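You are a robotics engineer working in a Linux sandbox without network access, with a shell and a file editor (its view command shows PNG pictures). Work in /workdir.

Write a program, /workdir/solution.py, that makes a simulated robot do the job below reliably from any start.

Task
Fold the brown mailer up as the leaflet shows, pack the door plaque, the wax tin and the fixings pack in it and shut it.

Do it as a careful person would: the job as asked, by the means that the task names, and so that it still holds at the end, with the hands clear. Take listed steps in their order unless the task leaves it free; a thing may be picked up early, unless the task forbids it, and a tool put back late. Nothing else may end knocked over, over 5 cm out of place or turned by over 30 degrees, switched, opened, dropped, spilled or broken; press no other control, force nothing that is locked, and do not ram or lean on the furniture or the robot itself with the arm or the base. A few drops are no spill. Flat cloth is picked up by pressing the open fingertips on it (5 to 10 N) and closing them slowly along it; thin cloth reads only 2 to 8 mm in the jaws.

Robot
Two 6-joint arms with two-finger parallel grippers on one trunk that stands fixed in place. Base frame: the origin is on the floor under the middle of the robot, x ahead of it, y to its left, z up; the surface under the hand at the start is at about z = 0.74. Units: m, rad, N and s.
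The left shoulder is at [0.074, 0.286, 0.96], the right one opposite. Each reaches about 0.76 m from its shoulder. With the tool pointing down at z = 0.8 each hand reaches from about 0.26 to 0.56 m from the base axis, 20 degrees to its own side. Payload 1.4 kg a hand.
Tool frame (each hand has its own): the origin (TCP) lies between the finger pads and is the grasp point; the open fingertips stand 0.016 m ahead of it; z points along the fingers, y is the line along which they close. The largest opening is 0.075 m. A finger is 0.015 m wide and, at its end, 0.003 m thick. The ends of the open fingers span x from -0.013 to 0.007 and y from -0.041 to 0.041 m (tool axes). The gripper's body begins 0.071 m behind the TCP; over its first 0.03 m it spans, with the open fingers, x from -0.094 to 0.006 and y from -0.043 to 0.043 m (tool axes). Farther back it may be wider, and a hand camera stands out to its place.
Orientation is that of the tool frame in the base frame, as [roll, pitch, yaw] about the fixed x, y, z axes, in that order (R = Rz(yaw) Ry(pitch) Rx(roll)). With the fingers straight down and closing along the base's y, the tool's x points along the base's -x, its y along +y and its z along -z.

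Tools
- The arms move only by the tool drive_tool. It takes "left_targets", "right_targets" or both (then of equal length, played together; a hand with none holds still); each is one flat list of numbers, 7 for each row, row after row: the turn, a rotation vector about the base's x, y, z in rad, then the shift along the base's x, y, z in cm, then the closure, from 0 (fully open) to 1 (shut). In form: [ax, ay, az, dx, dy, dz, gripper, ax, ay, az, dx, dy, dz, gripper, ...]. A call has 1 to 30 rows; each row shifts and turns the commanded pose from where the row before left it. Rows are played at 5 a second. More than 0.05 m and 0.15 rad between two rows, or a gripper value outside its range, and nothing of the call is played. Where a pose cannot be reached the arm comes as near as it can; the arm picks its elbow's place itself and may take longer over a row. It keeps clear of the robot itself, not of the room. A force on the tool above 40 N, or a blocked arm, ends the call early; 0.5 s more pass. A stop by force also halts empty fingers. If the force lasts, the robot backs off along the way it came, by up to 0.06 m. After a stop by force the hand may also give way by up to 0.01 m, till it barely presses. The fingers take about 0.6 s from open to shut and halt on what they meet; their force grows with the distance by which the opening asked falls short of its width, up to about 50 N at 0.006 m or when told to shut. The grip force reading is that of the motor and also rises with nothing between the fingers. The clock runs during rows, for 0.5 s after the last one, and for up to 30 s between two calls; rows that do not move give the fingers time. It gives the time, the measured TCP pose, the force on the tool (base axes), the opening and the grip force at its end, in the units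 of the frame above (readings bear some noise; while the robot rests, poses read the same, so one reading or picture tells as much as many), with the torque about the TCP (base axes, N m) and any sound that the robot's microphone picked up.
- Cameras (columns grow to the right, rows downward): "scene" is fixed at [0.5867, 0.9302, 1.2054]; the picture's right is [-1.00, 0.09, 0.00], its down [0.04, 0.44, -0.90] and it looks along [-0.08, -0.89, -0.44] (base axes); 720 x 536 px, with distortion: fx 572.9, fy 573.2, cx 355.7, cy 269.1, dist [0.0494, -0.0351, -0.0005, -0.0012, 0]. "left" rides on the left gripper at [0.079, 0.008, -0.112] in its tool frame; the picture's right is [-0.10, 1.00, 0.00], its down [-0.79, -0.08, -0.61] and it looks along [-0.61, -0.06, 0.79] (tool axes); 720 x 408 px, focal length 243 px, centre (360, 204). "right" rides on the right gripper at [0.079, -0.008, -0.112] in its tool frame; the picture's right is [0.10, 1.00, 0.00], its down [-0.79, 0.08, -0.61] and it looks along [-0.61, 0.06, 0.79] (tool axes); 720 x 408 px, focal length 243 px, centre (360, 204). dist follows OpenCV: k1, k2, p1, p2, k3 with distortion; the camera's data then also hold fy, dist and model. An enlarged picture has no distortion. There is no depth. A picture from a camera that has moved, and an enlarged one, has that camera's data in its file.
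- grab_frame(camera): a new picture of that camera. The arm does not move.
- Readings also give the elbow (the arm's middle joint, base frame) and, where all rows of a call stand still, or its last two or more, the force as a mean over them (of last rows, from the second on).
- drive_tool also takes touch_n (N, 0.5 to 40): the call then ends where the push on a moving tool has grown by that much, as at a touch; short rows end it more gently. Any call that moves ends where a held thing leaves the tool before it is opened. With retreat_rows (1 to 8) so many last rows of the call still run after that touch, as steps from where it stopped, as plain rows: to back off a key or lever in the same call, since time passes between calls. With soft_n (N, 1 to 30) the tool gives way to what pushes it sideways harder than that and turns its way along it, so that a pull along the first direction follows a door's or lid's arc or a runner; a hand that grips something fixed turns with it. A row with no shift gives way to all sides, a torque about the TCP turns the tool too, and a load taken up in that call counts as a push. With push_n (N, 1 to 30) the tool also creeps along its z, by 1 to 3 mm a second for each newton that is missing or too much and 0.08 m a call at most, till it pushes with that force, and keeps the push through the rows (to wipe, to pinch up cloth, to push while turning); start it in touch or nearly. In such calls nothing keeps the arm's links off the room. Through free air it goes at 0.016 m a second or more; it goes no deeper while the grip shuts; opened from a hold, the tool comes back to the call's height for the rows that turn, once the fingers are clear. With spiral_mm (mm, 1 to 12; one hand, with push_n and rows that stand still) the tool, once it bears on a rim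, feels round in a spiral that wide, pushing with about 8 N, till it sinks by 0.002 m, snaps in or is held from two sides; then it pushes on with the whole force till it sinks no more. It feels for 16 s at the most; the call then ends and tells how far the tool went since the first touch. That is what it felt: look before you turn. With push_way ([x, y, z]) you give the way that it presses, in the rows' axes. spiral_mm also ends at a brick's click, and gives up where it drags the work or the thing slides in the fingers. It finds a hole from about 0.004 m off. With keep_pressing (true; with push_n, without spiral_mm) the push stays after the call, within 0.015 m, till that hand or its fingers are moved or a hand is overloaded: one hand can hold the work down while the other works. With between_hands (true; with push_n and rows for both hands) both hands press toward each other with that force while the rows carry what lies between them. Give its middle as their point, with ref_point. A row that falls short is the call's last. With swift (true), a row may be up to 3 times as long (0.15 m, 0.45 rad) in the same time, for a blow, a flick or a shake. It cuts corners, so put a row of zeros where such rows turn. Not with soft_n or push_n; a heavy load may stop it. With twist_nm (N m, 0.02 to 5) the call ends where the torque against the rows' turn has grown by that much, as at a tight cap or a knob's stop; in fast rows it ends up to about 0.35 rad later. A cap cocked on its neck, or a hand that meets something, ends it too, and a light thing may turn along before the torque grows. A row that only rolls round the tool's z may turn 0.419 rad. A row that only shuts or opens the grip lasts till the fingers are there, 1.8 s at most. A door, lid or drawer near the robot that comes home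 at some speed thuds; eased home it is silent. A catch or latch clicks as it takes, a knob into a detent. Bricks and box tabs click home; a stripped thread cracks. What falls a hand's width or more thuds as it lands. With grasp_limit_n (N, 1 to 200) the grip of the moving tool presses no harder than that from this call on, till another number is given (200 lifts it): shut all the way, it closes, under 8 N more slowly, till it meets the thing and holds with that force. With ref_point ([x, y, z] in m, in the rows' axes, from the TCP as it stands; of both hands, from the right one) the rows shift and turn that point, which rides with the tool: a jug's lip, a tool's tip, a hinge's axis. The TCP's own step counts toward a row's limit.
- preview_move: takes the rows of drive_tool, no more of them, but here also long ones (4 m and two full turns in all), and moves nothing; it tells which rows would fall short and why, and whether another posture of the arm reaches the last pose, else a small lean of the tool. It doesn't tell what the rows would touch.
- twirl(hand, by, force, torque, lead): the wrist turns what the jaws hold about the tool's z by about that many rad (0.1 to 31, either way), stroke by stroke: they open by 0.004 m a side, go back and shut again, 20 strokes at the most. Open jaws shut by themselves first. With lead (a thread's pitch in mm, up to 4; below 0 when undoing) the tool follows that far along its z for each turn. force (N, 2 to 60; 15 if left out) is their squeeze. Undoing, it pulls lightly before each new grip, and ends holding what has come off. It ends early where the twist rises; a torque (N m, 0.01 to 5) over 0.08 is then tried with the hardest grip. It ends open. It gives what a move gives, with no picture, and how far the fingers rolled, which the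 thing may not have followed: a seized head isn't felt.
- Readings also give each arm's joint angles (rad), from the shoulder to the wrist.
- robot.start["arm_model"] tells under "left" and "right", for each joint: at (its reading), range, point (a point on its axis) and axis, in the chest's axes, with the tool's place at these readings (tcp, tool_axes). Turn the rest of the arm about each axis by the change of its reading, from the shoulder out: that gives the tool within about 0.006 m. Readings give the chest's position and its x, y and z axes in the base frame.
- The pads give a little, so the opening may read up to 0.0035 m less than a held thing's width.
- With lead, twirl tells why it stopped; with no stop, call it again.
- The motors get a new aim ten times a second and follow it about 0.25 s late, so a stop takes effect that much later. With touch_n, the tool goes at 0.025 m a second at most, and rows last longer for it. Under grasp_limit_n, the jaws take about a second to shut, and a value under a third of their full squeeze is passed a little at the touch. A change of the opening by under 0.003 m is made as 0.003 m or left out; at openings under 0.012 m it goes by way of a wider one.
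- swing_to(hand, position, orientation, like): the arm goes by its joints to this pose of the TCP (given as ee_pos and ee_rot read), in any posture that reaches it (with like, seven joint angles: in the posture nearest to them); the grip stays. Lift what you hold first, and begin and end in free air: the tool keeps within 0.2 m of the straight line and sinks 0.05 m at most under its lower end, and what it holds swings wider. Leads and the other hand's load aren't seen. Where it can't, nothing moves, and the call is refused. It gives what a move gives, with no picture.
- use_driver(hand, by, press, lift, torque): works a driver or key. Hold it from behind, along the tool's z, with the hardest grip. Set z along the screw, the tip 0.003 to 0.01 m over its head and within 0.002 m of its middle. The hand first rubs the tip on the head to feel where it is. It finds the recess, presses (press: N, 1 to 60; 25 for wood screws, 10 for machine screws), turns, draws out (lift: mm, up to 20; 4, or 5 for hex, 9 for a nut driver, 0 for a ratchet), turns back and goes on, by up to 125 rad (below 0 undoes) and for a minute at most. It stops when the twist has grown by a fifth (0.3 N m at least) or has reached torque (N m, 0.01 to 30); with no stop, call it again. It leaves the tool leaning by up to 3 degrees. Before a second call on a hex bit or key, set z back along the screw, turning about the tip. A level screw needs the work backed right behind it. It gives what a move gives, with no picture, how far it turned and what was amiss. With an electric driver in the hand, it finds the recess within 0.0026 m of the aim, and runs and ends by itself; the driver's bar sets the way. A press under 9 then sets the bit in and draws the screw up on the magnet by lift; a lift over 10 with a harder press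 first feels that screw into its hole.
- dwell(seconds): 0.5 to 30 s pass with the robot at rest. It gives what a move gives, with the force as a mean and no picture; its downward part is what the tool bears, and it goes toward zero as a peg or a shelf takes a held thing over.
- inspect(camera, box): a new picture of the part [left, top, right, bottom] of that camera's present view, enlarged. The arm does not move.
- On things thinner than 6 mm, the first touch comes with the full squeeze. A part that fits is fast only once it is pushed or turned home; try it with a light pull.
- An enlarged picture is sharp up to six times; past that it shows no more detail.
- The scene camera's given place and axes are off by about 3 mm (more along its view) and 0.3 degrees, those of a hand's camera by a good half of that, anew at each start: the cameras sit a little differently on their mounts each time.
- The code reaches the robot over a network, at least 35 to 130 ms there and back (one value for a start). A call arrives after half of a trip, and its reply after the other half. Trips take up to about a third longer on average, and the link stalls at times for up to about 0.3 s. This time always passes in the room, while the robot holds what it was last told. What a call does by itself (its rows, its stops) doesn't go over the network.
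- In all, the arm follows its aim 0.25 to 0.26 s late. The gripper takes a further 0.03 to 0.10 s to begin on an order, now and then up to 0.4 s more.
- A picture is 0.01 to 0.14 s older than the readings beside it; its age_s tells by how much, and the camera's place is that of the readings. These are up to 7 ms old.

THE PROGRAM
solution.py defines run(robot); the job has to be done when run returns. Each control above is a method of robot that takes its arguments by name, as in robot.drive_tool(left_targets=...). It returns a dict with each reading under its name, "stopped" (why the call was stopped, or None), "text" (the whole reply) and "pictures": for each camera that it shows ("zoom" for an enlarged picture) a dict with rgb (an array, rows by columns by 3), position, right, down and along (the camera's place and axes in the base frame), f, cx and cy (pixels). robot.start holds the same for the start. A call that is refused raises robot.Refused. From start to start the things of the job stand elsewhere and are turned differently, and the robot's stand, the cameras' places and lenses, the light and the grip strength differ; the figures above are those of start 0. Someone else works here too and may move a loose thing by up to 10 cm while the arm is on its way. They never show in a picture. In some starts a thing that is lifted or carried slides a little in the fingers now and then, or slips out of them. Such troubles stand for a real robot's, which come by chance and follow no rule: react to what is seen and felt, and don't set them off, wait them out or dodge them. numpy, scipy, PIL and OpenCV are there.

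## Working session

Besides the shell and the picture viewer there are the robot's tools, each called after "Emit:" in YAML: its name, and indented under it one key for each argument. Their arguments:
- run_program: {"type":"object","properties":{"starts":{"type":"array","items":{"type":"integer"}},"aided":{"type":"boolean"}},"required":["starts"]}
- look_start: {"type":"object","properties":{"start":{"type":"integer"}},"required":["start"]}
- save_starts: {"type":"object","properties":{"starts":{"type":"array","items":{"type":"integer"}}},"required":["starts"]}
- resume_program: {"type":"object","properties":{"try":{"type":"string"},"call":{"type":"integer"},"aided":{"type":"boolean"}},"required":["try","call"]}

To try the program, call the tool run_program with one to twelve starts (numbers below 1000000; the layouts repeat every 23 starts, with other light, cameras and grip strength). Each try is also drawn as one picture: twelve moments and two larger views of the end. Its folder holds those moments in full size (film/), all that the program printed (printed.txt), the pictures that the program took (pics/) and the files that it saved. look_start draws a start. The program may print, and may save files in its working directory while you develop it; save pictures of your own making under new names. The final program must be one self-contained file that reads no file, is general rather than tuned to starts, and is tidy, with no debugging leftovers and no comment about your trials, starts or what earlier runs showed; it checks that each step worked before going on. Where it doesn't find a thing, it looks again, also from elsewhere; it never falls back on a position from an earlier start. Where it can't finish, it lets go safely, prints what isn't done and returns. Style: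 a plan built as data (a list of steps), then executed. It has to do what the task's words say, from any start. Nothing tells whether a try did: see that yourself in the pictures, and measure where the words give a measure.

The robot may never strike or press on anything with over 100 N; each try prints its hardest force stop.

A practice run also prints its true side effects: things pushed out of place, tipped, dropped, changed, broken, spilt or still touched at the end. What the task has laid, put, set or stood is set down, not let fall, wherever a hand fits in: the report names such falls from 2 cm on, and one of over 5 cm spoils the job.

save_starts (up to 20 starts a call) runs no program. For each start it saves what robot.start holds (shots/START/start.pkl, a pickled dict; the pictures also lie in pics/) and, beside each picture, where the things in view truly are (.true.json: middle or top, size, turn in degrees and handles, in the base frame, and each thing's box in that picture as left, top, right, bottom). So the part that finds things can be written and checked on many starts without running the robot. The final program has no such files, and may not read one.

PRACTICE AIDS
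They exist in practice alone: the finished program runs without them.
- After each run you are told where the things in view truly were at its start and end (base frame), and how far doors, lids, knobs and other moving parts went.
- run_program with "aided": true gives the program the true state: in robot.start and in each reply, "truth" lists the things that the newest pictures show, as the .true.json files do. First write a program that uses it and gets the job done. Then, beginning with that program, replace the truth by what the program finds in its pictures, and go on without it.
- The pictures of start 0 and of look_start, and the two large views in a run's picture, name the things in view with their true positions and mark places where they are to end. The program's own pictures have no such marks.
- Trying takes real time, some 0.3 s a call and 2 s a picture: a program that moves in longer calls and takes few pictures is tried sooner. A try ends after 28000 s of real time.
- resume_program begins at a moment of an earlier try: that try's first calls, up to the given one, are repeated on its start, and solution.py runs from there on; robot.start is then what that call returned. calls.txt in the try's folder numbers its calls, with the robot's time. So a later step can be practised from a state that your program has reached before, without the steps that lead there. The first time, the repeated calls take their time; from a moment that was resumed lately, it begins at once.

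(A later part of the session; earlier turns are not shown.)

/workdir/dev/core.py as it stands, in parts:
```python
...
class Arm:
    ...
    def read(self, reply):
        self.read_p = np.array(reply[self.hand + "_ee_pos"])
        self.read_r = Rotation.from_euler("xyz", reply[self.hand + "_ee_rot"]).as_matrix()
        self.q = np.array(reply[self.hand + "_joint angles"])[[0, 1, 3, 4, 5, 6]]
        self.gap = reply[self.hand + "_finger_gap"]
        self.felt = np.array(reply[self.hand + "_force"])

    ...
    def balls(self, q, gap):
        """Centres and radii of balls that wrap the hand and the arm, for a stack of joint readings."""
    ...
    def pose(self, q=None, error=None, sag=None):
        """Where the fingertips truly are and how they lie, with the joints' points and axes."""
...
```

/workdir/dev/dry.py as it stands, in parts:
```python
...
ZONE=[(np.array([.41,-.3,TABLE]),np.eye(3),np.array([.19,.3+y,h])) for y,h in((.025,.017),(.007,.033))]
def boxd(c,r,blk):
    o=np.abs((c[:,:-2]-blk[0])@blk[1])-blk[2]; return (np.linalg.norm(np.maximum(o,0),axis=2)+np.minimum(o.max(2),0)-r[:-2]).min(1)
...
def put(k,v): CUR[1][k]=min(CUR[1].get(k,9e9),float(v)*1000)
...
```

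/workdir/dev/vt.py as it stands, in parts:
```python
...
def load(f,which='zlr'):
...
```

```bash
cd /workdir && cat dev/vision.py
```

```text
NAMES = list(PANELS)
LABELS = np.full((720, 720), -1, np.int16)
for index, (_, _, _, outline) in enumerate(PANELS.values()):
    cv2.fillPoly(LABELS, [np.round(np.add(outline, 360)).astype(np.int32)], index)


def lineage(panel):
    return [panel] + lineage(PANELS[panel][0]) if panel else []


def edge_points(spacing=6):
    """Points along the blank's cut edges and creases: their panel, place, outward way, and whether on a crease."""
    found = []
    for index, (panel, (parent, way, crease, outline)) in enumerate(PANELS.items()):
        children = [PANELS[name][1:] for name in PANELS if PANELS[name][0] == panel]
        corners = np.array(outline, float)
        for a, b in zip(corners, np.roll(corners, -1, 0)):
            count = int(np.linalg.norm(b - a) / spacing)
            for point in np.linspace(a, b, 2 * count + 1)[1::2]:
                if not any(abs(point @ w - c) < 0.1 and cv2.pointPolygonTest(np.float32(o), point, True) > -1 for w, c, o in children):
                    found.append((index, [*point, 0], unit([b[1] - a[1], a[0] - b[0], 0]), bool(parent) and abs(point @ way - crease) < 0.1))
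    return [np.array(column) for column in zip(*found)]


EDGE_PANEL, EDGE_POINT, EDGE_OUT, EDGE_CREASE = edge_points()
MOVED_BY = np.array([[hinge in lineage(panel) for hinge in NAMES[1:]] for panel in NAMES])


def table_grid(xs, ys, pitch, z):
    x, y = np.meshgrid(np.arange(*xs, pitch), np.arange(*ys, pitch))
    return np.dstack([x, y, np.full_like(x, z)])


class View:
    """A picture with its camera's place and the arms' balls, which hide things in it."""

    def __init__(self, picture, place, axes, centres, radii):
        self.place, self.axes = place, axes
        self.focal, self.middle = picture["f"], np.array([picture["cx"], picture["cy"]]) - 0.5
        apart = np.linalg.norm(centres - place, axis=1) > 0.05
        self.balls = centres[apart] - place, radii[apart] + 0.003
        logs = np.log(cv2.GaussianBlur(picture["rgb"].astype(np.float32), (0, 0), 0.7) + 8)
        self.size = np.array(logs.shape[1::-1])
        colour = np.dstack([logs[..., 0] - logs[..., 1], logs[..., 2] - logs[..., 1], logs.mean(2)])
        self.red, self.blue, light = cv2.split(colour - self.table_colour(colour))
        self.warmth = self.red - self.blue
        self.slopes = np.dstack([cv2.Sobel(layer, -1, *order, scale=1 / 8)
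                                 for layer in (light / 0.07, self.warmth / 0.06) for order in ((1, 0), (0, 1))])

    def table_colour(self, colour):
        """The colour of the bare table, by which the camera's cast is taken out."""
        points = table_grid((0.26, 0.68), (-0.6, 0.8), 0.015, TABLE).reshape(-1, 3)
        points, white = points[self.shows(points)], np.zeros(3, np.float32)
        if len(points) > 30:
            found = self.sample(colour, self.project(points)[None])[0]
            found = found[(found[:, 2] > np.percentile(found[:, 2], 75) - 0.6) & (np.abs(found[:, 0] - found[:, 1]) < 0.27)]
            for _ in range(3 if len(found) > 12 else 0):
                white = np.median(found[np.argsort(np.linalg.norm(found[:, :2] - white[:2], axis=1))[:len(found) // 2]], 0)
        return white

    def project(self, points):
        local = (points - self.place) @ self.axes
        return local[..., :2] / np.maximum(local[..., 2:], 1e-3) * self.focal + self.middle

    def sample(self, layer, pixels):
        return cv2.remap(layer, np.clip(pixels, -9, 9999).astype(np.float32), None, cv2.INTER_LINEAR)

    def shows(self, points):
        """Which points lie in the picture with no arm before them."""
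        pixels, rays = self.project(points), points - self.place
        seen = ((pixels > 3) & (pixels < self.size - 4)).all(1)
        length = np.linalg.norm(rays[seen], axis=1)[:, None]
        centres, radii = self.balls
        along = rays[seen] @ centres.T / length
        seen[seen] = ~((along > 0) & (along < length) & ((centres ** 2).sum(1) - along ** 2 < radii ** 2)).any(1)
        return seen

    def shifted(self, by):
        moved = copy.copy(self)
        moved.place, moved.axes = self.place + by[:3], turn(by[3:]) @ self.axes
        return moved

    def edges(self, m):
        """The mailer's edges that show: points, tangents, ways across them as seen from here, and panels."""
        turns, shifts = [np.array(part) for part in zip(*map(m.frame, NAMES))]
        r, angle = turns[EDGE_PANEL], np.array([m.angles[name] for name in NAMES])[EDGE_PANEL]
        points = np.einsum("nij,nj->ni", r, EDGE_POINT / 1000) + shifts[EDGE_PANEL]
        out, normal = np.einsum("nij,nj->ni", r, EDGE_OUT), r[:, :, 2]
        back = self.place - points
        back /= np.linalg.norm(back, axis=1)[:, None]
        face = np.sign((back * normal).sum(1))[:, None] * HALF_CARD / 1000
        points -= out * np.maximum(face, 0) * (EDGE_CREASE * np.tan(np.radians(np.clip(angle, 0, 100)) / 2))[:, None]
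        rim = ~EDGE_CREASE & ((back * out).sum(1) > 0.3)
        which = np.r_[np.flatnonzero(~EDGE_CREASE | (angle > 35)), np.flatnonzero(rim)]
        points = points[which] + (normal * face)[which] * np.where(np.arange(len(which)) < len(which) - rim.sum(), 1, -1)[:, None]
        eye, local = np.einsum("pi,pij->pj", self.place - shifts, turns)[:, None], (points - shifts[:, None]) @ turns
        part = local[..., 2:] / (local[..., 2:] - eye[..., 2:] + 1e-12)
        pierced = np.clip((local + (eye - local) * part)[..., :2] * 1000 + 360.5, 0, 719).astype(int)
        panels = np.arange(len(NAMES))[:, None]
        hidden = ((part[..., 0] > 0) & (part[..., 0] < 1) & (LABELS[pierced[..., 1], pierced[..., 0]] == panels) & (panels != EDGE_PANEL[which])).any(0)
        tangent = cross(normal, out)[which]
        across = cross(tangent, back[which])
        length = np.linalg.norm(across, axis=1)
        keep = ~hidden & (length > 0.3) & self.shows(points)
        across *= (np.sign(face[which, 0]) / (length + 1e-9))[:, None]
        return points[keep], tangent[keep], across[keep], EDGE_PANEL[which][keep]

    def profiles(self, points, tangent, across, offsets):
        """How plainly the picture shows an edge of card at each offset across each point, from 0 to 1."""
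        pixels = self.project(points[:, None] + across[:, None] * offsets[:, None])
        along = self.project(points + tangent * 0.002) - self.project(points)
        normal = along[:, ::-1] * [1, -1] / (np.linalg.norm(along, axis=1)[:, None] + 1e-9)
        slopes = sum(self.sample(self.slopes, pixels + along[:, None] * k) for k in (-1, 0, 1)).reshape(*pixels.shape, 2) / 3
        step, slant = [np.linalg.norm(np.einsum("nsck,nk->nsc", slopes, way), axis=2) for way in (normal, normal[:, ::-1] * [1, -1])]
        strength = np.maximum(step - 1.5 * slant - 0.15, 0) * (step >= np.maximum(np.roll(step, 1, 1), np.roll(step, -1, 1)))
        inward = self.project(points - across * 0.001) - self.project(points)
        inward *= (2.5 / (np.linalg.norm(inward, axis=1) + 1e-9))[:, None]
        card = np.clip(self.sample(self.warmth, pixels + inward[:, None]) / 0.17 - 0.6, 0.15, 1)
        return strength / (strength + 0.4) * card


def measure(m, views, reach, width):
    """For each edge point in each view: how it moves with each unknown, its profile, its weight, panel and view."""
    offsets = np.arange(-reach, reach + 0.1, 0.5) / 1000
    hinges = [(m.along([way[1], -way[0], 0], parent), m.at([*np.multiply(way, crease), 0], parent)) for parent, way, crease, _ in list(PANELS.values())[1:]]
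    axes, pivots = map(np.array, zip((UP, m.centre), *hinges))
    found = []
    for k, view in enumerate(views):
        points, tangent, across, panels = view.edges(m)
        if len(points):
            turning = np.einsum("npi,ni->np", cross(axes, points[:, None] - pivots), across) * np.radians(1)
            camera = np.zeros((len(points), 6 * len(views)))
            camera[:, 6 * k:6 * k + 6] = -np.c_[across, cross(points - view.place, across)]
            weight = np.minimum(1, view.focal * (0.0006 + width / 4000) / np.linalg.norm(points - view.place, axis=1))
            found.append((np.c_[across[:, :2], turning[:, 0], turning[:, 1:] * MOVED_BY[panels], camera] * 1000,
                          view.profiles(points, tangent, across, offsets), weight * 0.6, panels, np.full(len(points), k)))
    if not found:
        raise Trouble("the mailer does not show")
    moves, peaks, weights, panels, seen = map(np.concatenate, zip(*found))
    kernel = np.exp(-0.5 * (np.arange(-int(6 * width), int(6 * width) + 1) / 2 / width) ** 2)
    padded = np.pad(peaks, ((0, 0), (len(kernel) // 2,) * 2))
    spread = np.zeros_like(peaks)
    for i, factor in enumerate(kernel):
        np.maximum(spread, padded[:, i:i + len(offsets)] * factor, out=spread)
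    return moves, np.pad(spread[:, 1:-1], ((0, 0), (1, 1))), weights, panels, seen


def matches(profiles, offsets):
    """The profiles' values at these offsets (mm), one column for each try."""
    column = offsets * 2 + profiles.shape[1] // 2
    rows = np.broadcast_to(np.arange(len(profiles))[:, None], column.shape)
    return cv2.remap(profiles.astype(np.float32, copy=False), column.astype(np.float32), rows.astype(np.float32), cv2.INTER_LINEAR)


class Fit:
    """The mailer fitted to the edges in some views, from a guess and the doubt in its place (m), yaw and angles."""

    def __init__(self, guess, views, doubts):
        stages = [(70, 14), (60, 8)] * any(view.doubt[3:].max() > 0.025 for view in views) + [(45, 4), (25, 2.5), (10, 1.5), (4, 0.7)]
        scale = np.r_[doubts["place"], doubts["place"], doubts["yaw"], [doubts[name] for name in NAMES[1:]],
                      np.concatenate([view.doubt for view in views])]
        self.m, self.views, x = guess, views, np.zeros(len(scale))
        for reach, width in stages:
            moves, profiles, weights, _, _ = measure(self.m, self.views, reach, width)
            moves, begun = moves * scale, x
            for _ in range(3):
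                near = weights * matches(profiles, (moves @ (x - begun))[:, None])[:, 0]
                self.firmness = (moves.T * near) @ moves / width ** 2 + np.eye(len(x))
                ways = np.vstack([np.eye(len(x)), np.linalg.inv(self.firmness), np.linalg.eigh(self.firmness)[1].T])
                for way in ways / np.linalg.norm(ways, axis=1)[:, None]:
                    rate = moves @ way
                    steps = np.linspace(-1, 1, 25) ** 3 * min(3.5, reach / (np.abs(rate).max() + 1e-9))
                    score = weights @ matches(profiles, (moves @ (x - begun))[:, None] + rate[:, None] * steps)
                    x = x + way * steps[np.argmax(score - steps * (x @ way) - steps ** 2 / 2)]
            change = x * scale
            self.m = Mailer(guess.centre[:2] + change[:2], guess.yaw + change[2],
                            {**guess.angles, **{name: guess.angles[name] + by for name, by in zip(NAMES[1:], change[3:])}})
            self.views = [view.shifted(by) for view, by in zip(views, change[2 + len(NAMES):].reshape(-1, 6))]
        _, profiles, weights, panels, seen = measure(self.m, self.views, 4, 1.2)
        hits = profiles[:, profiles.shape[1] // 2]
        self.score = weights @ (hits - 0.3) - x @ x / 2
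        self.support = {name: (weights * hits)[panels == i].sum() / (weights[panels == i].sum() + 1) for i, name in enumerate(NAMES)}
        self.overall = weights @ hits / (weights.sum() + 10)
        self.sight = [((weights * hits)[seen == k].sum(), weights[seen == k].sum()) for k in range(len(views))]
        self.given, self.x, self.scale = views, x, scale

    def clear(self, panels):
        return self.overall > 0.52 and all(self.support[name] > 0.35 for name in panels)

    def cameras(self, chosen):
        """Where the edges alone put these views' cameras, and the covariance of that."""
        own = 2 + len(NAMES) + (6 * np.array(chosen)[:, None] + np.arange(6)).ravel()
        firmness = np.linalg.inv(np.linalg.inv((self.firmness - np.eye(len(self.x))) / 5 + np.eye(len(self.x)))[np.ix_(own, own)])
        covariance = np.linalg.inv(firmness - 0.9 * np.eye(len(own)))
        shifts = (self.x[own] + 0.18 * covariance @ self.x[own]) * self.scale[own]
        return [self.given[k].shifted(by) for k, by in zip(chosen, shifts.reshape(-1, 6))], covariance * np.outer(self.scale[own], self.scale[own])


def best_fit(guesses, views, doubts, worked, random):
    """The best fit from these guesses and, while that is not clear, from ever wider guesses round them."""
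    best = max((Fit(guess, views, doubts) for guess in guesses), key=lambda fit: fit.score)
    for k in range(12):
        if best.clear(worked) and k:
            break
        m, wide = (best.m, guesses[0])[k % 2], k / 3
        guess = Mailer(m.centre[:2] + random.normal(size=2) * 0.006 * wide, m.yaw + random.normal() * 2 * wide,
                       {name: guesses[0].angles[name] if doubts[name] < 1 else angle + random.normal() * doubts[name] * wide / 2 for name, angle in m.angles.items()})
        best = max(best, Fit(guess, views, doubts), key=lambda fit: fit.score)
    return best


def find_blank(views):
    """The flat blank's place and yaw, by matching its shape against the card's colour on the table."""
    pitch, grid = 0.005, table_grid((-0.2, 1.0), (-0.5, 0.9), 0.005, TABLE + 0.003)
    card = sum(view.shows(grid.reshape(-1, 3)).reshape(grid.shape[:2]) * np.clip(view.sample(view.warmth, view.project(grid)) / 0.1 - 2.8, -1, 1)
               for view in views).astype(np.float32)
    shape = cv2.resize((LABELS >= 0).astype(np.float32), (144, 144), interpolation=cv2.INTER_AREA)
    shape = 2 * shape - cv2.dilate(shape, np.ones((9, 9)))
    found = []
    for yaw in range(-180, 180, 3):
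        turned = cv2.warpAffine(shape, cv2.getRotationMatrix2D((71.5, 71.5), -yaw, 1), (144, 144))
        _, score, _, (column, row) = cv2.minMaxLoc(cv2.matchTemplate(card, turned, cv2.TM_CCORR))
        found.append((score, *grid[row, column, :2] + 71.5 * pitch, yaw))
    _, x, y, yaw = max(found)
    return Mailer((x, y), yaw)


def find_thing(view, name, near, within, top):
    """A thing's score, middle and heading, by matching its outline against its colour round a place."""
    length, width = THINGS[name][:2]
    hue = {"door plaque": (view.red + 0.5 * view.blue - 0.06) / 0.07, "fixings pack": (-view.warmth - 0.2) / 0.2,
           "wax tin": (-view.blue - 2 * np.abs(view.red) - 0.12) / 0.15}[name]
    pixels = np.dstack(np.meshgrid(*(np.arange(1.5, size, 4) for size in view.size)))
    rays = np.dstack([(pixels - view.middle) / view.focal, np.ones(pixels.shape[:2])]) @ view.axes.T
    shown = cv2.resize(view.shows(view.place + rays.reshape(-1, 3)).reshape(pixels.shape[:2]).astype(np.float32), tuple(view.size.tolist()))
    layer = (2 * np.clip(hue, 0, 1) - 1) * shown
    if length > width:
        part = np.linspace(-0.42, 0.42, 8)
        rim = np.vstack([np.c_[part * length, np.full(8, width / 2)], np.c_[np.full(4, length / 2), part[1::2] * width * 0.9]])
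        out = np.repeat([[0.0, 1.0], [1.0, 0.0]], [8, 4], 0)
        rim, out, depth = np.vstack([rim, -rim]), np.vstack([out, -out]), THICK
    else:
        out = np.c_[np.cos(np.arange(24) * np.pi / 12), np.sin(np.arange(24) * np.pi / 12)]
        rim, depth = out * (width / 2 - 0.003), 0
    flat = np.vstack([rim * 0.72] + [rim + out * by for by in (-0.001, -0.002, 0.001, 0.003, 0.006)])
    weights, out = np.repeat([2, 1, 1, -1, -1.5, -1.5], 24) / 192, np.vstack([out * 0] + [out] * 5)

    def scores(poses):
        spin = np.exp(1j * poses[:, 2:3])
        place, way = (flat @ [1, 1j]) * spin + (poses[:, :2] @ [1, 1j])[:, None], (out @ [1, 1j]) * spin
        facing = (np.conj(way) * (view.place[:2] @ [1, 1j] - place)).real > 0
        return view.sample(layer, view.project(np.dstack([place.real, place.imag, poses[:, 3:] - depth * facing]))) @ weights

    grid = table_grid(*np.add.outer(near[:2], [-within, within]), 0.006, top)
    places = grid[cv2.blur(view.sample(layer, view.project(grid)), (7, 7)) > -0.25][:, :2]
    if not len(places):
        return 0, near, 0
    tries = [np.c_[places, np.full((len(places), 2), [way, top])] for way in np.arange(0, 3.1, 0.26 if length > width else 4)]
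    pose = np.vstack(tries)[np.argmax(np.concatenate([scores(poses) for poses in tries]))]
    steps = np.stack(np.meshgrid(range(-12, 13), range(-5, 6), range(-3, 4)), -1).reshape(-1, 3) * [0.001, 0.001, 0.03 * (length > width)]
    for size in (1.6, 1, 0.6, 0.2):
        poses = pose + np.pad(steps * size @ turn(UP * pose[2]).T, ((0, 0), (0, 1)))
        pose = poses[np.argmax(scores(poses) - 1e-4 * np.abs(steps).sum(1))]
    return scores(pose[None])[0], pose[[0, 1, 3]] - UP * THICK / 2, pose[2]


def on_board(view, name, centre, heading):
    """Whether what lies round a thing has the board's colour rather than the table's."""
    length, width = THINGS[name][:2]
    around = np.exp(1j * np.arange(0, 6.28, 0.1))
    around = (around.real * (length / 2 + 0.014) + 1j * around.imag * (width / 2 + 0.016)) * np.exp(1j * heading)
    points = np.c_[centre[0] + around.real, centre[1] + around.imag, np.full(len(around), centre[2])]
    warmth = view.sample(view.warmth, view.project(points)[None])[0][view.shows(points)]
    return len(warmth) < 10 or np.mean(warmth > 0.33) > 0.4


class Eyes:
    """The three cameras. Every fit of the mailer also tells how far they, and so the arms, are from where they read."""

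    PRIOR = np.r_[Arm.PRIOR, Arm.PRIOR, [0.0035] * 3, [0.005] * 3]
    PARTS = {"left": slice(0, 18), "right": slice(18, 36), "scene": slice(36, 42)}

    def __init__(self, body):
        self.body, self.scene = body, body.robot.start["pictures"]["scene"]
        self.error, self.covariance, self.sightings = np.zeros(42), np.diag(self.PRIOR ** 2), []

    def camera(self, name, q, error):
        error = error[self.PARTS[name]]
        if name in HANDS:
            return self.body.arms[name].camera(q, error)
        place, axes = camera_of(self.scene)
        return place + error[:3], turn(error[3:]) @ axes

    def offset(self, view, error):
        place, axes = self.camera(view.name, view.q, error)
        return np.r_[place - view.place, turn_of(axes @ view.axes.T)]

    def view(self, name, around=None):
        """A new picture; that of the scene is enlarged round the given points."""
        robot, arms = self.body.robot, self.body.arms
        if name in HANDS:
            picture = robot.grab_frame(camera=name)["pictures"][name]
        else:
            size = np.array(self.scene["rgb"].shape[1::-1])
            box = np.r_[0, 0, size]
            if around is not None:
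                place, axes = camera_of(self.scene)
                local = (around - place) @ axes
                pixels = local[:, :2] / local[:, 2:] * self.scene["f"] + [self.scene["cx"], self.scene["cy"]]
                box = np.r_[np.clip(pixels.min(0) - 25, 0, size - 60), np.clip(pixels.max(0) + 25, 60, size)]
            picture = robot.inspect(camera="scene", box=box.astype(int).tolist())["pictures"]["zoom"]
        balls = [arm.balls(arm.q[None], arm.gap) for arm in arms.values()]
        q = arms[name].q if name in HANDS else None
        view = View(picture, *self.camera(name, q, self.error), np.hstack([c for c, _ in balls])[0], np.concatenate([r for _, r in balls]))
        view.name, view.q, view.loaded = name, q, name in HANDS and bool(arms[name].busy)
        view.change = np.zeros((6, 42))
        for i in range(42)[self.PARTS[name]]:
            view.change[:, i] = self.offset(view, self.error + np.eye(42)[i] * 1e-4) / 1e-4
        joints = view.change[:, self.PARTS[name]][:, :6] * (name in HANDS)
        view.noise = joints @ joints.T * (0.012 if view.loaded else 0.0025) ** 2 + np.diag(np.repeat([0.0004, 0.0006], 3) ** 2)
        view.doubt = np.sqrt(np.diag(view.change @ self.covariance @ view.change.T + view.noise)) * 1.3
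        return view

    def learn(self, fit):
        """Take the fit's clear views as a sighting, and bring all sightings into agreement."""
        chosen = [k for k, (view, (hit, total)) in enumerate(zip(fit.given, fit.sight)) if not view.loaded and hit > 0.48 * total + 4]
        if len(chosen) < 2:
            return
        views, covariance = fit.cameras(chosen)
        earlier = [view for sighting in self.sightings for view in sighting[0] if view.name in HANDS]
        repeats = [sum(old.name == view.name and np.abs(old.q - view.q).max() < 0.1 for old in earlier) for view in views]
        whiten = np.linalg.cholesky(np.linalg.inv(covariance + block_diag(*[v.noise * (1 + n) ** 2 for v, n in zip(views, repeats)]))).T
        self.sightings.append(([SimpleNamespace(name=v.name, q=v.q, place=v.place, axes=v.axes) for v in views], whiten, whiten @ np.vstack([v.change for v in views])))
        for attempt in range(4):
            firmness, pull = np.diag(self.PRIOR ** -2), self.error / self.PRIOR ** 2
            for k, (views, whiten, change) in enumerate(self.sightings):
                miss = whiten @ np.concatenate([self.offset(view, self.error) for view in views])
                weight = 1 if attempt == 0 and k == len(self.sightings) - 1 else 1 / (1 + (miss @ miss / 40) ** 2)
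                firmness, pull = firmness + weight * change.T @ change, pull + weight * change.T @ miss
            self.covariance = np.linalg.inv(firmness)
            self.error = self.error - self.covariance @ pull
        for hand in HANDS:
            self.body.arms[hand].error = self.error[self.PARTS[hand]]

    def count(self, hand):
        return sum(view.name == hand for sighting in self.sightings for view in sighting[0])
```

```bash
cd /workdir && cat dev/aid.py dev/x.py dev/dry.py dev/lib.py sum.py last.sh
```

```text
import pickle, time, os, sys, glob
LOG=open('log.txt','w')
def log(*a): print(*[np.round(x,1) if isinstance(x,np.ndarray) else x for x in a],file=LOG,flush=True)
np.set_printoptions(suppress=True,linewidth=200)
def I(v): return str(np.round(v).astype(int).tolist()).replace(' ','')
def record(*a): pass
class Spy:
    def __init__(s,robot): s.r=robot; s.start=robot.start; s.Refused=robot.Refused; s.T={}; s.n=0; s.k=0; s.pics={}; s.note(robot.start)
    def note(s,r):
        s.fresh=set()
        for t in r.get('truth',[]): s.T[t['name'].replace('brown mailer ','')]=t; s.fresh.add(t['name'].replace('brown mailer ',''))
    def __getattr__(s,name):
        def f(**kw):
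            s.n+=1
            try: r=getattr(s.r,name)(**kw)
            except s.Refused as e: log(f'   !#{s.n} REFUSED',name,str(e)[:200]); raise
            s.note(r)
            if name in('drive_tool','swing_to','dwell'):
                txt=' '.join(l for l in r['text'].split('\n') if not l.startswith(('left_','right_','chest','clock')) and 'joints allow' not in l)
                if txt: log(f'   !#{s.n}',txt[:210])
            return r
        return f
def freeze(o):
    if type(o).__module__=='<run_path>' and hasattr(o,'__dict__'): return ('@',type(o).__name__,{k:freeze(v) for k,v in o.__dict__.items() if k not in('robot',) and not(type(o).__name__=='Eyes' and k=='body')})
    if type(o) is dict: return {k:freeze(v) for k,v in o.items() if k not in('pictures','truth')}
    if type(o) is list: return [freeze(v) for v in o]
    return o
def thaw(o):
    if type(o) is tuple and len(o)==3 and type(o[0]) is str and o[0]=='@':
        c=globals()[o[1]]; x=c.__new__(c); x.__dict__.update({k:thaw(v) for k,v in o[2].items()}); return x
    if type(o) is dict: return {k:thaw(v) for k,v in o.items()}
    if type(o) is list: return [thaw(v) for v in o]
    return o
SHORT={'front wall':'front','back wall':'back','lid':'lid'}
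def pname(n):
    for p in PANELS:
        if p!='base' and all(w in n.split() for w in p.split()) and len(n.split())<=len(p.split())+1 and (p not in('front','back','lid') or n in SHORT): return p
def truth(j):
    s=j.body.robot
    if 'brown mailer' not in s.T: return j.mailer
    t=s.T['brown mailer']; ang=dict.fromkeys(PANELS,0.)
    for n in s.T:
        if 'now' in s.T[n] and pname(n): ang[pname(n)]=s.T[n]['now']
    yaw=t['yaw']
    if {'right outer wall','left outer wall'}<=s.fresh:
        d=np.array(s.T['right outer wall']['pivot'])-s.T['left outer wall']['pivot']; yaw=np.degrees(np.arctan2(d[1],d[0]))
    return Mailer(t['centre'],yaw,ang)
def abbr(p): return ''.join(w[0] for w in p.split()).upper() if ' ' in p else p
def _note(j,tag,*hands):
    b=j.body; s=b.robot; m=truth(j); B=m.axes; out=[f"#{s.n} t{b.reply['clock']:.0f} {tag}"]; fr={pname(n) for n in s.fresh} if s.T else set(PANELS)
    for h in hands:
        a=b.arms[h]; p=a.pose()[0]
        out+=[h[0].upper()+I(B.T@(p-m.centre)*1000),'e'+I(B.T@(p-a.pose(a.aim)[0])*1000),'F'+I(B.T@a.felt)]+([f"gap{a.gap*1000:.1f}/{b.reply[h+'_grasp_force']:.0f}N"] if a.gap>.001 else [])
    t=s.T.get('brown mailer',{'tilt':0})
    log(*out,'|',' '.join(f"{abbr(p)}={v:.0f}" for p,v in m.angles.items() if abs(v)>.7 and p in fr and not abs(v-j.known.get(p,999))<2.5),f"| {m.centre[0]*1000:.0f},{m.centre[1]*1000:.0f},{m.yaw:.1f}",f"tilt{t['tilt']}" if t['tilt'] else '',f'MISS {b.worst*1000:.0f}' if getattr(b,'worst',0)>.004 else ''); b.worst=0
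    if tag in('over','down','grasp','free') and any(x.load for x in b.arms.values()) or tag=='free' and j.packed and j.known.get('left wing')==0:
        for n in THINGS:
            if n in s.T and (n in j.packed or any(x.load and x.busy[1]==n for x in b.arms.values())): t=s.T[n]; log('     ',n,'' if n in s.fresh else '?',I(B.T@(np.array(t['centre'])-m.centre)*1000),round(t['yaw']-m.yaw),'tilt',t['tilt'])
def jpg(rgb): return cv2.imencode('.jpg',rgb,[1,95,cv2.IMWRITE_JPEG_SAMPLING_FACTOR,cv2.IMWRITE_JPEG_SAMPLING_FACTOR_444])[1]
_vi=View.__init__
def _view(v,picture,*a): _vi(v,picture,*a); v.raw=(dict(f=picture['f'],cx=picture['cx'],cy=picture['cy'],jpg=jpg(picture['rgb'])),*a)
View.__init__=_view
def _saw(j,fit,guess,views,worked):
    s=j.body.robot; m=truth(j) or fit.m; e=fit.m; fr={pname(n) for n in s.fresh}
    log(f"   see#{s.n} {fit.overall:.2f}",' '.join(f'{v.name[0]}{a:.0f}/{t:.0f}' for v,(a,t) in zip(views,fit.sight)),' '.join(f"{abbr(p)}={e.angles[p]:.0f}~{fit.support[p]:.2f}" for p in worked),'err',I((e.centre-m.centre)[:2]*1000),f'{e.yaw-m.yaw:.1f}',' '.join(f"{abbr(p)}{e.angles[p]-a:+.0f}" for p,a in m.angles.items() if abs(e.angles[p]-a)>3 and p in fr and p not in j.known))
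    T=lambda m:(m.centre,m.yaw,m.angles)
    pickle.dump(dict(views=[(v.name,v.raw,v.doubt,v.loaded,v.q) for v in views],m=T(m),fit=T(e),guess=T(guess),known=j.known,worked=worked),open(f'look{s.n:04d}.pkl','wb'))
def _found(j,name,score,c,heading):
    s=j.body.robot; t=s.T.get(name); log(f'   thing#{s.n}',name,f'{score:.2f}',I(c*1000),*(['err',I((c-t['centre'])*1000),round((np.degrees(heading)-t['yaw']+90)%180-90)] if t else []))
    v=sys._getframe(1).f_locals['view']; pickle.dump(dict(raw=v.raw,T=s.T,name=name),open(f'find{s.n:04d}.pkl','wb'))
def _passed(j,step):
    s=j.body.robot; j.next=[p.name for p in PLAN].index(step.name)+1; pickle.dump((freeze(j),s.T,s.n),open(f'state{s.n}.pkl','wb')); log('SAVED',s.n)
    if 'measure' in step.name: log('cal',I(j.eyes.error*1000))
Hands.note=_note; Hands.saw=_saw; Hands.found=_found; Hands.passed=_passed
def resume(robot):
    for f in sorted(glob.glob('/workdir/runs/*/state*.pkl'),reverse=True)[:2500]:
        try: d,T,n=pickle.load(open(f,'rb')); r=d[2]['body'][2]['reply']
        except Exception: continue
        if abs(r['clock']-robot.start['clock'])<6 and np.allclose(r['left_ee_pos']+r['right_ee_pos'],robot.start['left_ee_pos']+robot.start['right_ee_pos'],atol=.003) and 'eyes' in d[2]:
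            j=thaw(d); s=j.body.robot=Spy(robot); s.T={**T,**s.T}; s.n=n; j.eyes.body=j.body; log('FROM',f[14:]); return j
    log('NOT FOUND',robot.start['clock'])
def begin(robot):
    if robot.start['clock']>1: return resume(robot)
    j=Job(Spy(robot)); j.body.reply=robot.start; j.next=0; return j
def zoom(j,name,P=(0,0,60),size=.42):
    s=j.body.robot; c=j.eyes.scene; d=j.mailer.at(P)-c['position']; z=d@c['along']; x=d@c['right']/z*c['f']+c['cx']; y=d@c['down']/z*c['f']+c['cy']; w=size/z*c['f']/2
    p=s.inspect(camera='scene',box=[int(max(0,x-w)),int(max(0,y-w*.75)),int(min(720,x+w)),int(min(536,y+w*.75))])['pictures']['zoom']
    s.k+=1; im=p['rgb'][:,:,::-1].copy(); cv2.putText(im,f'{s.n} {name}',(5,25),0,.8,(0,0,255),2); cv2.imwrite(f'z{s.k:02d}.jpg',im)
def run(robot):
    j=begin(robot); execute(j,PLAN[j.next:])
exec(open('/workdir/dev/lib.py').read())
import traceback,collections,time,io,contextlib
class R:
    start=pickle.load(open('/workdir/shots/0/start.pkl','rb'))
    class Refused(Exception): pass
CALS=[np.array(eval(l[-1][4:]))/1000 for f in sorted(glob.glob('/workdir/runs/08[3-9]_*/log.txt')+glob.glob('/workdir/runs/09*/log.txt')) for l in [[x for x in open(f) if x.startswith('cal')]] if len(l)>1]
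ZONE=[(np.array([.41,-.3,TABLE]),np.eye(3),np.array([.19,.3+y,h])) for y,h in((.025,.017),(.007,.033))]
def boxd(c,r,blk):
    o=np.abs((c[:,:-2]-blk[0])@blk[1])-blk[2]; return (np.linalg.norm(np.maximum(o,0),axis=2)+np.minimum(o.max(2),0)-r[:-2]).min(1)
def nominal(a,q,gap):
    e,a.error=a.error,np.zeros(18); x=a.balls(q,gap); a.error=e; return x
OFF=sum(len(open(f'/workdir/dev/{n}.py').readlines()) for n in('core','model','vision','job'))
S=collections.defaultdict(lambda:collections.defaultdict(list)); CUR=[None,None]
def put(k,v): CUR[1][k]=min(CUR[1].get(k,9e9),float(v)*1000)
def play(b,tracks,**o):
    fl=sys._getframe(1).f_code.co_name=='fly'
    for i in range(max(map(len,tracks.values()))):
        for h,t in tracks.items():
            a=b.arms[h]; q,g,f=t[min(i,len(t)-1)]; a.order(q,f); a.q=q; a.grip=g; a.gap=max(OPEN*(1-g),getattr(a,'stop',0.0026 if a.busy and a.busy[0]=='front' else 0.0086 if a.busy==('side',) else 0))
        N={h:nominal(a,getattr(a,'sent',a.q)[None],a.gap) for h,a in b.arms.items()}
        put('arms'+'F'*fl,(cdist(N['left'][0][0],N['right'][0][0])-N['left'][1][:,None]-N['right'][1]).min())
        for h in tracks:
            a=b.arms[h]; put('stand'+h[0].upper()+'F'*fl,boxd(*N[h],FURNITURE[1])[0]); put('lim'+h[0].upper(),np.minimum(a.sent-a.low,a.high-a.sent).min()/5)
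            if 'pack' not in CUR[0]: put('zone'+h[0].upper()+'F'*fl,min(boxd(*a.balls(a.q[None],a.gap),Z)[0] for Z in ZONE))
Body.play=play; Body.sync=Body.settle=Body.wait=lambda *a,**k:None
_tr=Body.trace
def trace(b,*a):
    b.worst=0; x=_tr(b,*a); put('miss'+a[0][0].upper()+str(next(f.lineno for f in traceback.extract_stack()[::-1] if f.name not in('trace','move','<listcomp>','<dictcomp>'))-OFF),.015-b.worst); return x
Body.trace=trace
def look(j,changes=None,extra=None):
    for n in changes or {}: j.known.pop(n,None)
    c=dict(changes or {}); c.update({k:v+j.rng.normal()*1.5 for k,v in c.items()})
    if 'back ear' in CUR[0]: c['back']=79 if 'left' in CUR[0] else 72
    if 'front ear' in CUR[0]: c['front']=74 if 'left' in CUR[0] else 70
    m=j.mailer.bent(j.known).bent(c); j.mailer=Mailer(m.centre[:2]+j.rng.normal(size=2)*.0012,m.yaw+j.rng.normal()*.3,m.angles)
    if extra: j.eyes.sightings.append(([SimpleNamespace(name=extra)],))
Hands.look=look; Hands.note=Hands.passed=Hands.found=lambda *a:None
def seat(j,side):
    j.body.move(**{side:[j.astride(side,105,28,1)]+[j.astride(side,105,w,force=f) for w,f in((19,0),(14,3),(13,8),(13,13),(22,0))]})
Job.seat_tabs=seat
def newjob(k,lay):
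    j=Job(R); j.rng=np.random.default_rng(k); e=CALS[k%len(CALS)].copy()
    if k>=len(CALS):
        for o in(3,21): e[o:o+3]=j.rng.normal(size=3)*.05
    j.eyes.error=e
    for h in HANDS: j.body.arms[h].error=e[Eyes.PARTS[h]]
    T={t['name']:t for f in glob.glob(f'/workdir/shots/{lay}/pics/*.true.json') for J in [json.load(open(f))] for t in (J if isinstance(J,list) else J.get('things',J.get('truth')))}
    j.T=T; j.mailer=Mailer(T['brown mailer']['centre'],T['brown mailer']['yaw']); return j
import json
def runsteps(j,steps,tag):
    for st in steps:
        CUR[:]=st.name,{}
        try: st.action(j,*st.arguments)
        except Trouble as t: print(tag,st.name,'TROUBLE',t); CUR[1]={}; return False
        finally:
            for k,v in CUR[1].items(): S[st.name][k].append(v)
    return True
def report(th=12):
    for n,d in S.items():
        o=[f"{k}:{min(v):.0f}/{np.median(v):.0f}" for k,v in d.items() if min(v)<th]
        if o: print(n[:26].ljust(26),*o)
if __name__=='__main__':
    names=[s.name for s in PLAN]; a,z=sys.argv[2:4]; a=next(i for i,n in enumerate(names) if a in n); z=next(i for i,n in enumerate(names) if z in n)
    for x in sys.argv[4:]: exec(x)
    for k in range(int(sys.argv[1])):
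        j=newjob(k,k%23); CUR[:]='',{}; j.home(*HANDS)
        if a>2: j.mailer=Mailer(np.add(FLAT_PLACE[:2],j.rng.uniform(-.008,.008,2)),FLAT_PLACE[2]+j.rng.uniform(-3,3))
        runsteps(j,[s for s in PLAN[a:z+1] if s.action!=Job.pack],f'k{k}')
    report()
import pickle,glob,sys,re
src=''.join(open(f'/workdir/dev/{n}.py').read() for n in('core','model','vision','job','steps','plan'))
def log(*a): pass
def record(*a): pass
exec(src)
np.set_printoptions(suppress=True,linewidth=200,precision=2)
def mkview(raw,**k):
    p=dict(raw[0]); p['rgb']=cv2.imdecode(p['jpg'],1); v=View(p,*raw[1:]); v.rgb=p['rgb']; v.__dict__.update(k); return v
def outline(v,im,name,c,h,col):
    L,W=THINGS[name][:2]
    P=np.array([[1,1],[1,-1],[-1,-1],[-1,1]])*[L/2,W/2] if L>W else np.c_[np.cos(np.arange(0,6.28,.3)),np.sin(np.arange(0,6.28,.3))]*W/2
    P=np.c_[P,np.zeros(len(P))]@turn(UP*h).T+c+UP*THICK/2
    cv2.polylines(im,[np.round(v.project(P)*16).astype(np.int32)],True,col,1,cv2.LINE_AA,4)
def grid(I,n,path='/workdir/v/a.jpg'):
    I=list(I)+[I[0]*0]*(-len(I)%n);cv2.imwrite(path,np.vstack([np.hstack(I[i:i+n]) for i in range(0,len(I),n)]))
import sys,glob,re,os
pre=sys.argv[1] if len(sys.argv)>1 else sorted(os.listdir('runs'))[-1][:3]
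for d in sorted(glob.glob(f'runs/{pre}_*'),key=lambda d:int(re.search(r'start(\d+)',d).group(1))):
    L=open(d+'/log.txt').read().split('\n'); n=int(re.search(r'start(\d+)',d).group(1)); step=''; out=[]; low=9; saved=0
    for l in L:
        if l.startswith('== '):
            m=re.match(r'== (.*?) (\d*)$',l); step=m.group(1)
            if m.group(2): out.append(f'  retry {m.group(2)} {step} (from {saved})')
        elif l.startswith('SAVED'): saved=l[6:]
        elif l.startswith(('TROUBLE','GAVE')): out.append(f'  {step} (from {saved}): '+l[:130])
        elif l.startswith('   see'):
            s=float(l.split()[1]); low=min(low,s)
            e=re.search(r'err \[(-?\d+),(-?\d+)\] (\S+) ?(.*)',l)
            big=[x for x in e.group(4).split() if abs(int(re.search(r'[+-]\d+',x).group()))>7]
            if s<.5 or big or abs(float(e.group(3)))>3 or max(abs(int(e.group(1))),abs(int(e.group(2))))>14: out.append('  '+step[:22]+':'+l[2:120])
        elif l.startswith('   !') and 'click, click' not in l and 'stopped in row' not in l: out.append('  '+step[:22]+':'+l[2:120])
    t=[re.search(r' t(\d+) ',l).group(1) for l in L if l.startswith('#')]
    p=open(d+'/printed.txt').read().strip().split('\n')[-1]
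    print(f'{n} (L{n%23}) t{t[-1] if t else 0} low{low} {p[:70]}'); print('\n'.join(out[:int(sys.argv[2]) if len(sys.argv)>2 else 12]),end='\n' if out else '')
#!/bin/bash
# prints newest log and builds contact sheet v/a.jpg of the z*.jpg pictures
cd /workdir; D=${3:-$(ls -dt runs/*/ | head -1)}; echo $D; cat $D/log.txt; tail -n 1 $D/printed.txt | cut -c1-300
python3 - $D ${1:-4} ${2:-400} <<'P'
import sys,glob,cv2,numpy as np
fs=sorted(glob.glob(sys.argv[1]+'/z*.jpg'));n=int(sys.argv[2]);w=int(sys.argv[3]);h=w*3//4
def fit(i):
    s=min(w/i.shape[1],h/i.shape[0]);i=cv2.resize(i,None,fx=s,fy=s,interpolation=cv2.INTER_AREA);o=np.zeros((h,w,3),'u1');o[:i.shape[0],:i.shape[1]]=i[:h,:w];return (255*(o/255)**.8).astype('u1')
I=[fit(cv2.imread(f)) for f in fs]
if I:
    I+=[I[0]*0]*(-len(I)%n);cv2.imwrite('/workdir/v/a.jpg',np.vstack([np.hstack(I[i:i+n]) for i in range(0,len(I),n)]))
P
```

```bash
cd /workdir && time python3 dev/dry.py 4 'bend the lid' 'hands clear'; grep -h overhang runs/084_*/log.txt | tr '\n' ';'
```

```text
bend the lid off the table limL:1/1 missL132:-32/3
fold the back wall up      zoneR:9/10 limL:5/6
crease the front wall      zoneR:10/12
fold the front wall up     zoneRF:-3/-1 zoneR:-13/-11
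fold the left back ear in  limL:6/6
fold the left front ear in limL:5/19
fold the right back ear in zoneR:-12/-12 zoneRF:-3/-3
fold the right front ear i standRF:7/10 zoneRF:3/3 zoneR:-3/-3
raise the right side wall  zoneR:4/5
raise the left side wall   limL:9/31
roll the left inner wall d standL:11/14
roll the right inner wall  zoneR:-7/-6 zoneRF:-7/-6
fold the left wing         limL:6/6
fold the tuck              limR:1/1 missR551:9/13
shut the lid               limL:6/11
overhang 0.8 9.4;overhang 0.91 -2.4;overhang 0.81 4.0;overhang 0.64 -1.2;overhang 0.88 -0.4;overhang 0.76 -10.0;overhang 0.65 5.0;overhang 0.91 -3.6;overhang 0.81 -2.0;overhang 0.79 -2.6;overhang 0.75 -2.0;overhang 0.62 -9.3;overhang 0.94 -0.4;overhang 0.83 -0.4;overhang 0.47 -18.9;overhang 0.9 1.6;overhang 0.75 3.1;
real	0m54.281s
user	0m54.342s
sys	0m0.080s
```

```bash
cd /workdir && python3 - <<'E'
import json,glob
for lay in range(23):
    T={t['name']:t for f in glob.glob(f'/workdir/shots/{lay}/pics/*.true.json') for J in [json.load(open(f))] for t in (J if isinstance(J,list) else J.get('things',J.get('truth')))}
    m=T['brown mailer']
    print(lay,'M(%.2f,%.2f,%d)'%(m['centre'][0],m['centre'][1],m['yaw']),*['%s(%.2f,%.2f,%d)'%(n.split()[1][:4],T[n]['centre'][0],T[n]['centre'][1],T[n]['yaw']) for n in('door plaque','wax tin','fixings pack') if n in T], *['%s(%.2f,%.2f,%d,%s)'%(n,T[n].get('centre',T[n].get('top'))[0],T[n].get('centre',T[n].get('top'))[1],T[n]['yaw'],T[n]['size'][:2]) for n in T if 'board' in n or 'tray' in n])
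print(list(T))
E
```

```text
0 M(0.43,0.15,-29) plaq(0.39,-0.33,16) tin(0.37,-0.25,13) pack(0.36,-0.17,8) order board(0.37,-0.25,13,[0.13, 0.24])
1 M(0.40,0.27,-88) plaq(0.29,-0.14,-76) tin(0.37,-0.12,-79) pack(0.44,-0.10,-84)
2 M(0.35,0.24,-84) plaq(0.29,-0.08,-102) tin(0.36,-0.10,-105) pack(0.44,-0.13,-110) order board(0.36,-0.10,-105,[0.13, 0.24])
3 M(0.42,0.08,-78) plaq(0.32,-0.14,-173) tin(0.33,-0.23,-176) pack(0.33,-0.30,179) order board(0.33,-0.23,-176,[0.13, 0.24])
4 M(0.40,0.08,-15) plaq(0.35,-0.21,-179) tin(0.35,-0.29,178) pack(0.35,-0.37,173) order board(0.35,-0.29,178,[0.13, 0.24])
5 M(0.44,0.10,-68) plaq(0.56,-0.22,102) tin(0.49,-0.23,99) pack(0.41,-0.24,94) order board(0.49,-0.23,99,[0.13, 0.24])
6 M(0.35,0.09,-67) plaq(0.39,-0.30,88) tin(0.31,-0.30,85) pack(0.23,-0.29,80) order board(0.31,-0.30,85,[0.13, 0.24])
7 M(0.29,0.13,-103) plaq(0.23,-0.20,-93) tin(0.31,-0.21,-96) pack(0.39,-0.22,-101) order board(0.31,-0.21,-96,[0.13, 0.24])
8 M(0.38,0.11,-59) plaq(0.47,-0.23,93) tin(0.39,-0.23,90) pack(0.31,-0.23,85) order board(0.39,-0.23,90,[0.13, 0.24])
9 M(0.41,0.07,-50) plaq(0.30,-0.38,-27) tin(0.34,-0.31,-30) pack(0.38,-0.24,-35) order board(0.34,-0.31,-30,[0.13, 0.24])
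10 M(0.40,0.21,-66) plaq(0.52,-0.14,101) tin(0.44,-0.15,98) pack(0.36,-0.16,93)
11 M(0.35,0.27,-77) plaq(0.39,-0.17,-82) tin(0.47,-0.16,-85) pack(0.55,-0.16,-90)
12 M(0.42,0.25,-119) plaq(0.38,-0.20,-11) tin(0.40,-0.12,-14) pack(0.42,-0.05,-19)
13 M(0.41,0.17,-61) plaq(0.52,-0.18,91) tin(0.43,-0.18,88) pack(0.35,-0.18,83) order board(0.43,-0.18,88,[0.13, 0.24])
14 M(0.41,0.12,-55) plaq(0.33,-0.21,-92) tin(0.41,-0.22,-95) pack(0.49,-0.22,-100) order board(0.41,-0.22,-95,[0.13, 0.24])
15 M(0.33,0.13,-78) plaq(0.31,-0.34,18) tin(0.29,-0.27,15) pack(0.27,-0.19,10) order board(0.29,-0.27,15,[0.13, 0.24])
16 M(0.44,0.20,-57) plaq(0.30,-0.20,-20) tin(0.33,-0.12,-23) pack(0.36,-0.05,-28) order board(0.33,-0.12,-23,[0.13, 0.24])
17 M(0.46,0.28,-83) plaq(0.40,-0.05,-101) tin(0.48,-0.07,-104) pack(0.55,-0.09,-109)
18 M(0.29,0.23,-95) plaq(0.27,-0.12,-98) tin(0.35,-0.14,-101) pack(0.43,-0.15,-106)
19 M(0.32,0.26,-91) plaq(0.23,-0.10,-77) tin(0.30,-0.08,-80) pack(0.38,-0.07,-85) order board(0.30,-0.08,-80,[0.13, 0.24])
20 M(0.36,0.13,-57) plaq(0.31,-0.18,-156) tin(0.34,-0.26,-159) pack(0.37,-0.33,-164) order board(0.34,-0.26,-159,[0.13, 0.24])
21 M(0.46,0.16,-57) plaq(0.42,-0.18,-77) tin(0.50,-0.17,-80) pack(0.57,-0.15,-85)
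22 M(0.36,0.31,-63) plaq(0.38,-0.22,19) tin(0.36,-0.14,16) pack(0.34,-0.07,11) order board(0.36,-0.14,16,[0.13, 0.24])
['brown mailer', 'door plaque', 'brown mailer inside', 'wax tin', 'fixings pack', 'brown mailer front wall', 'brown mailer right front ear', 'brown mailer right outer wall', 'order board', 'brown mailer right wall top', 'brown mailer right inner wall', 'brown mailer back wall', 'brown mailer right back ear', 'brown mailer left front ear', 'brown mailer left outer wall', 'brown mailer left wall top']
```

```bash
cd /workdir && python3 - <<'E'
import re
s=open('dev/dry.py').read()
s=s.replace("""            if 'pack' not in CUR[0]: put('zone'+h[0].upper()+'F'*fl,min(boxd(*a.balls(a.q[None],a.gap),Z)[0] for Z in ZONE))""",
"""            if 'pack' not in CUR[0]:
                c,r=a.balls(a.q[None],a.gap); d=min(boxd(c,r,Z)[0] for Z in ZONE); put('zone'+h[0].upper()+'F'*fl,d)
                if WHO and d<.003:
                    for Z in ZONE:
                        o=np.abs((c[0]-Z[0])@Z[1])-Z[2]; dd=np.linalg.norm(np.maximum(o,0),axis=1)+np.minimum(o.max(1),0)-r; k=dd.argmin()
                        if dd[k]==d and d<=CUR[1]['zone'+h[0].upper()+'F'*fl]/1000+1e-9: LAST[CUR[0]+'F'*fl]=(k,len(r),round(d*1000),(c[0,k]*1000).round(),r[k]*1000,(a.pose()[0]*1000).round(),i,round(a.gap*1000))""")
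s=s.replace("def put(k,v)","WHO=0; LAST={}\ndef put(k,v)")
s+="    for k,v in LAST.items(): print(k,*v)\n"
open('dev/dry.py','w').write(s)
E
python3 dev/dry.py 1 'bend the lid' 'roll the right' WHO=1; sed -n 1,5p runs/084_start24/printed.txt; grep -A14 '== fold the front wall up' runs/084_start24/log.txt | cut -c1-170 | head -30
```

```text
bend the lid off the table limL:1/1 missL132:-32/-32
fold the back wall up      zoneR:10/10 limL:6/6
crease the front wall      zoneR:12/12
fold the front wall up     zoneRF:-1/-1 zoneR:-13/-13
fold the left back ear in  limL:6/6
fold the right back ear in zoneR:-10/-10 zoneRF:-1/-1
fold the right front ear i zoneRF:6/6 zoneR:0/0
raise the right side wall  zoneR:5/5
roll the right inner wall  zoneR:2/2 zoneRF:2/2
fold the front wall upF 1 69 -1 [404.   9. 777.] 5.4 [405.  15. 767.] 12 0
fold the front wall up 6 69 -13 [395.   3. 766.] 9.0 [374.  43. 740.] 6 0
fold the right back ear inF 54 69 -1 [484.   1. 809.] 37.0 [523. 193. 771.] 18 0
fold the right back ear in 54 69 -10 [452. -14. 800.] 37.0 [491. 178. 763.] 1 0
fold the right front ear in 53 69 0 [386.  22. 784.] 18.0 [308. 164. 765.] 1 0
roll the right inner wall downF 0 69 2 [ 415. -113.  778.] 3.6 [403. -93. 794.] 21 56
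roll the right inner wall down 0 69 2 [ 415. -104.  778.] 3.6 [403. -84. 794.] 0 56
Not done: fold the front wall up; turn the mailer; fold the left back ear in; fold the left front ear in; fold the right back ear in; fold the right front ear in; make room on the right; raise the right side wall; bring the mailer to the middle; raise the left side wall; draw the back wall upright; roll the left inner wall down; roll the right inner wall down; pack the door plaque; pack the wax tin; pack the fixings pack; set the box straight; fold the left wing; fold the right wing; fold the tuck; turn the box; shut the lid; take the hands clear
== fold the front wall up 
#214 t350 hold L[-45,8,0] e[-5,0,-2] F[1,-1,22] | front=18 back=87 lid=1 RBE=-17 LBE=-18 | 405,189,-24.7  
#217 t360 table R[66,-139,22] e[11,13,23] F[-2,-3,12] | front=18 back=87 lid=1 RBE=-17 LBE=-18 | 405,189,-24.7  
#224 t381 held L[-45,8,0] e[-5,0,-2] F[0,-1,24] R[55,-27,40] e[0,2,-1] F[1,2,-1] | front=18 back=87 lid=1 RBE=-17 LBE=-18 | 405,189,-24.7  
   see#230 0.73 s222/286 l55/75 r60/88 front=17~0.77 err [-1,-1] -0.1 
#230 t387 free R[53,-138,79] e[-2,-3,-3] F[1,1,-1] | front=17 back=87 lid=1 RBE=-17 LBE=-18 | 404,188,-24.8  
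== fold the front wall up 1
#235 t395 hold L[-46,6,0] e[-6,-2,-2] F[0,-1,21] | front=17 back=87 lid=1 RBE=-17 LBE=-18 | 404,188,-24.8  
#238 t399 table R[66,-139,21] e[11,13,23] F[-3,-3,9] | front=17 back=87 lid=1 RBE=-17 LBE=-18 | 404,188,-24.8  
#245 t420 held L[-45,6,0] e[-5,-2,-2] F[0,-1,22] R[53,-33,36] e[-2,-4,-5] F[0,2,0] | front=17 back=87 lid=1 RBE=-17 LBE=-18 | 404,188,-24.8  
   see#251 0.74 s221/286 l53/73 r61/85 front=17~0.76 err [0,0] -0.0 
#251 t426 free R[53,-138,77] e[-2,-2,-5] F[2,1,-1] | front=17 back=87 lid=1 RBE=-17 LBE=-18 | 404,188,-24.8  
== fold the front wall up 2
#257 t434 hold L[-45,8,0] e[-5,0,-2] F[1,-1,23] | front=17 back=87 lid=1 RBE=-17 LBE=-18 | 404,188,-24.8  
#260 t439 table R[63,-140,20] e[8,12,22] F[-2,-1,9] | front=17 back=87 lid=1 RBE=-17 LBE=-18 | 404,188,-24.8  
#267 t459 held L[-45,8,0] e[-5,0,-2] F[1,-1,24] R[56,-29,39] e[1,0,-3] F[1,2,-1] | front=17 back=87 lid=1 RBE=-17 LBE=-18 | 404,188,-24.8  
   see#273 0.75 s221/286 l55/73 r62/83 front=17~0.77 err [0,0] 0.0 
#273 t466 free R[53,-139,77] e[-2,-2,-6] F[0,1,-1] | front=17 back=87 lid=1 RBE=-17 LBE=-18 | 404,188,-24.8  
GAVE UP fold the front wall up
```

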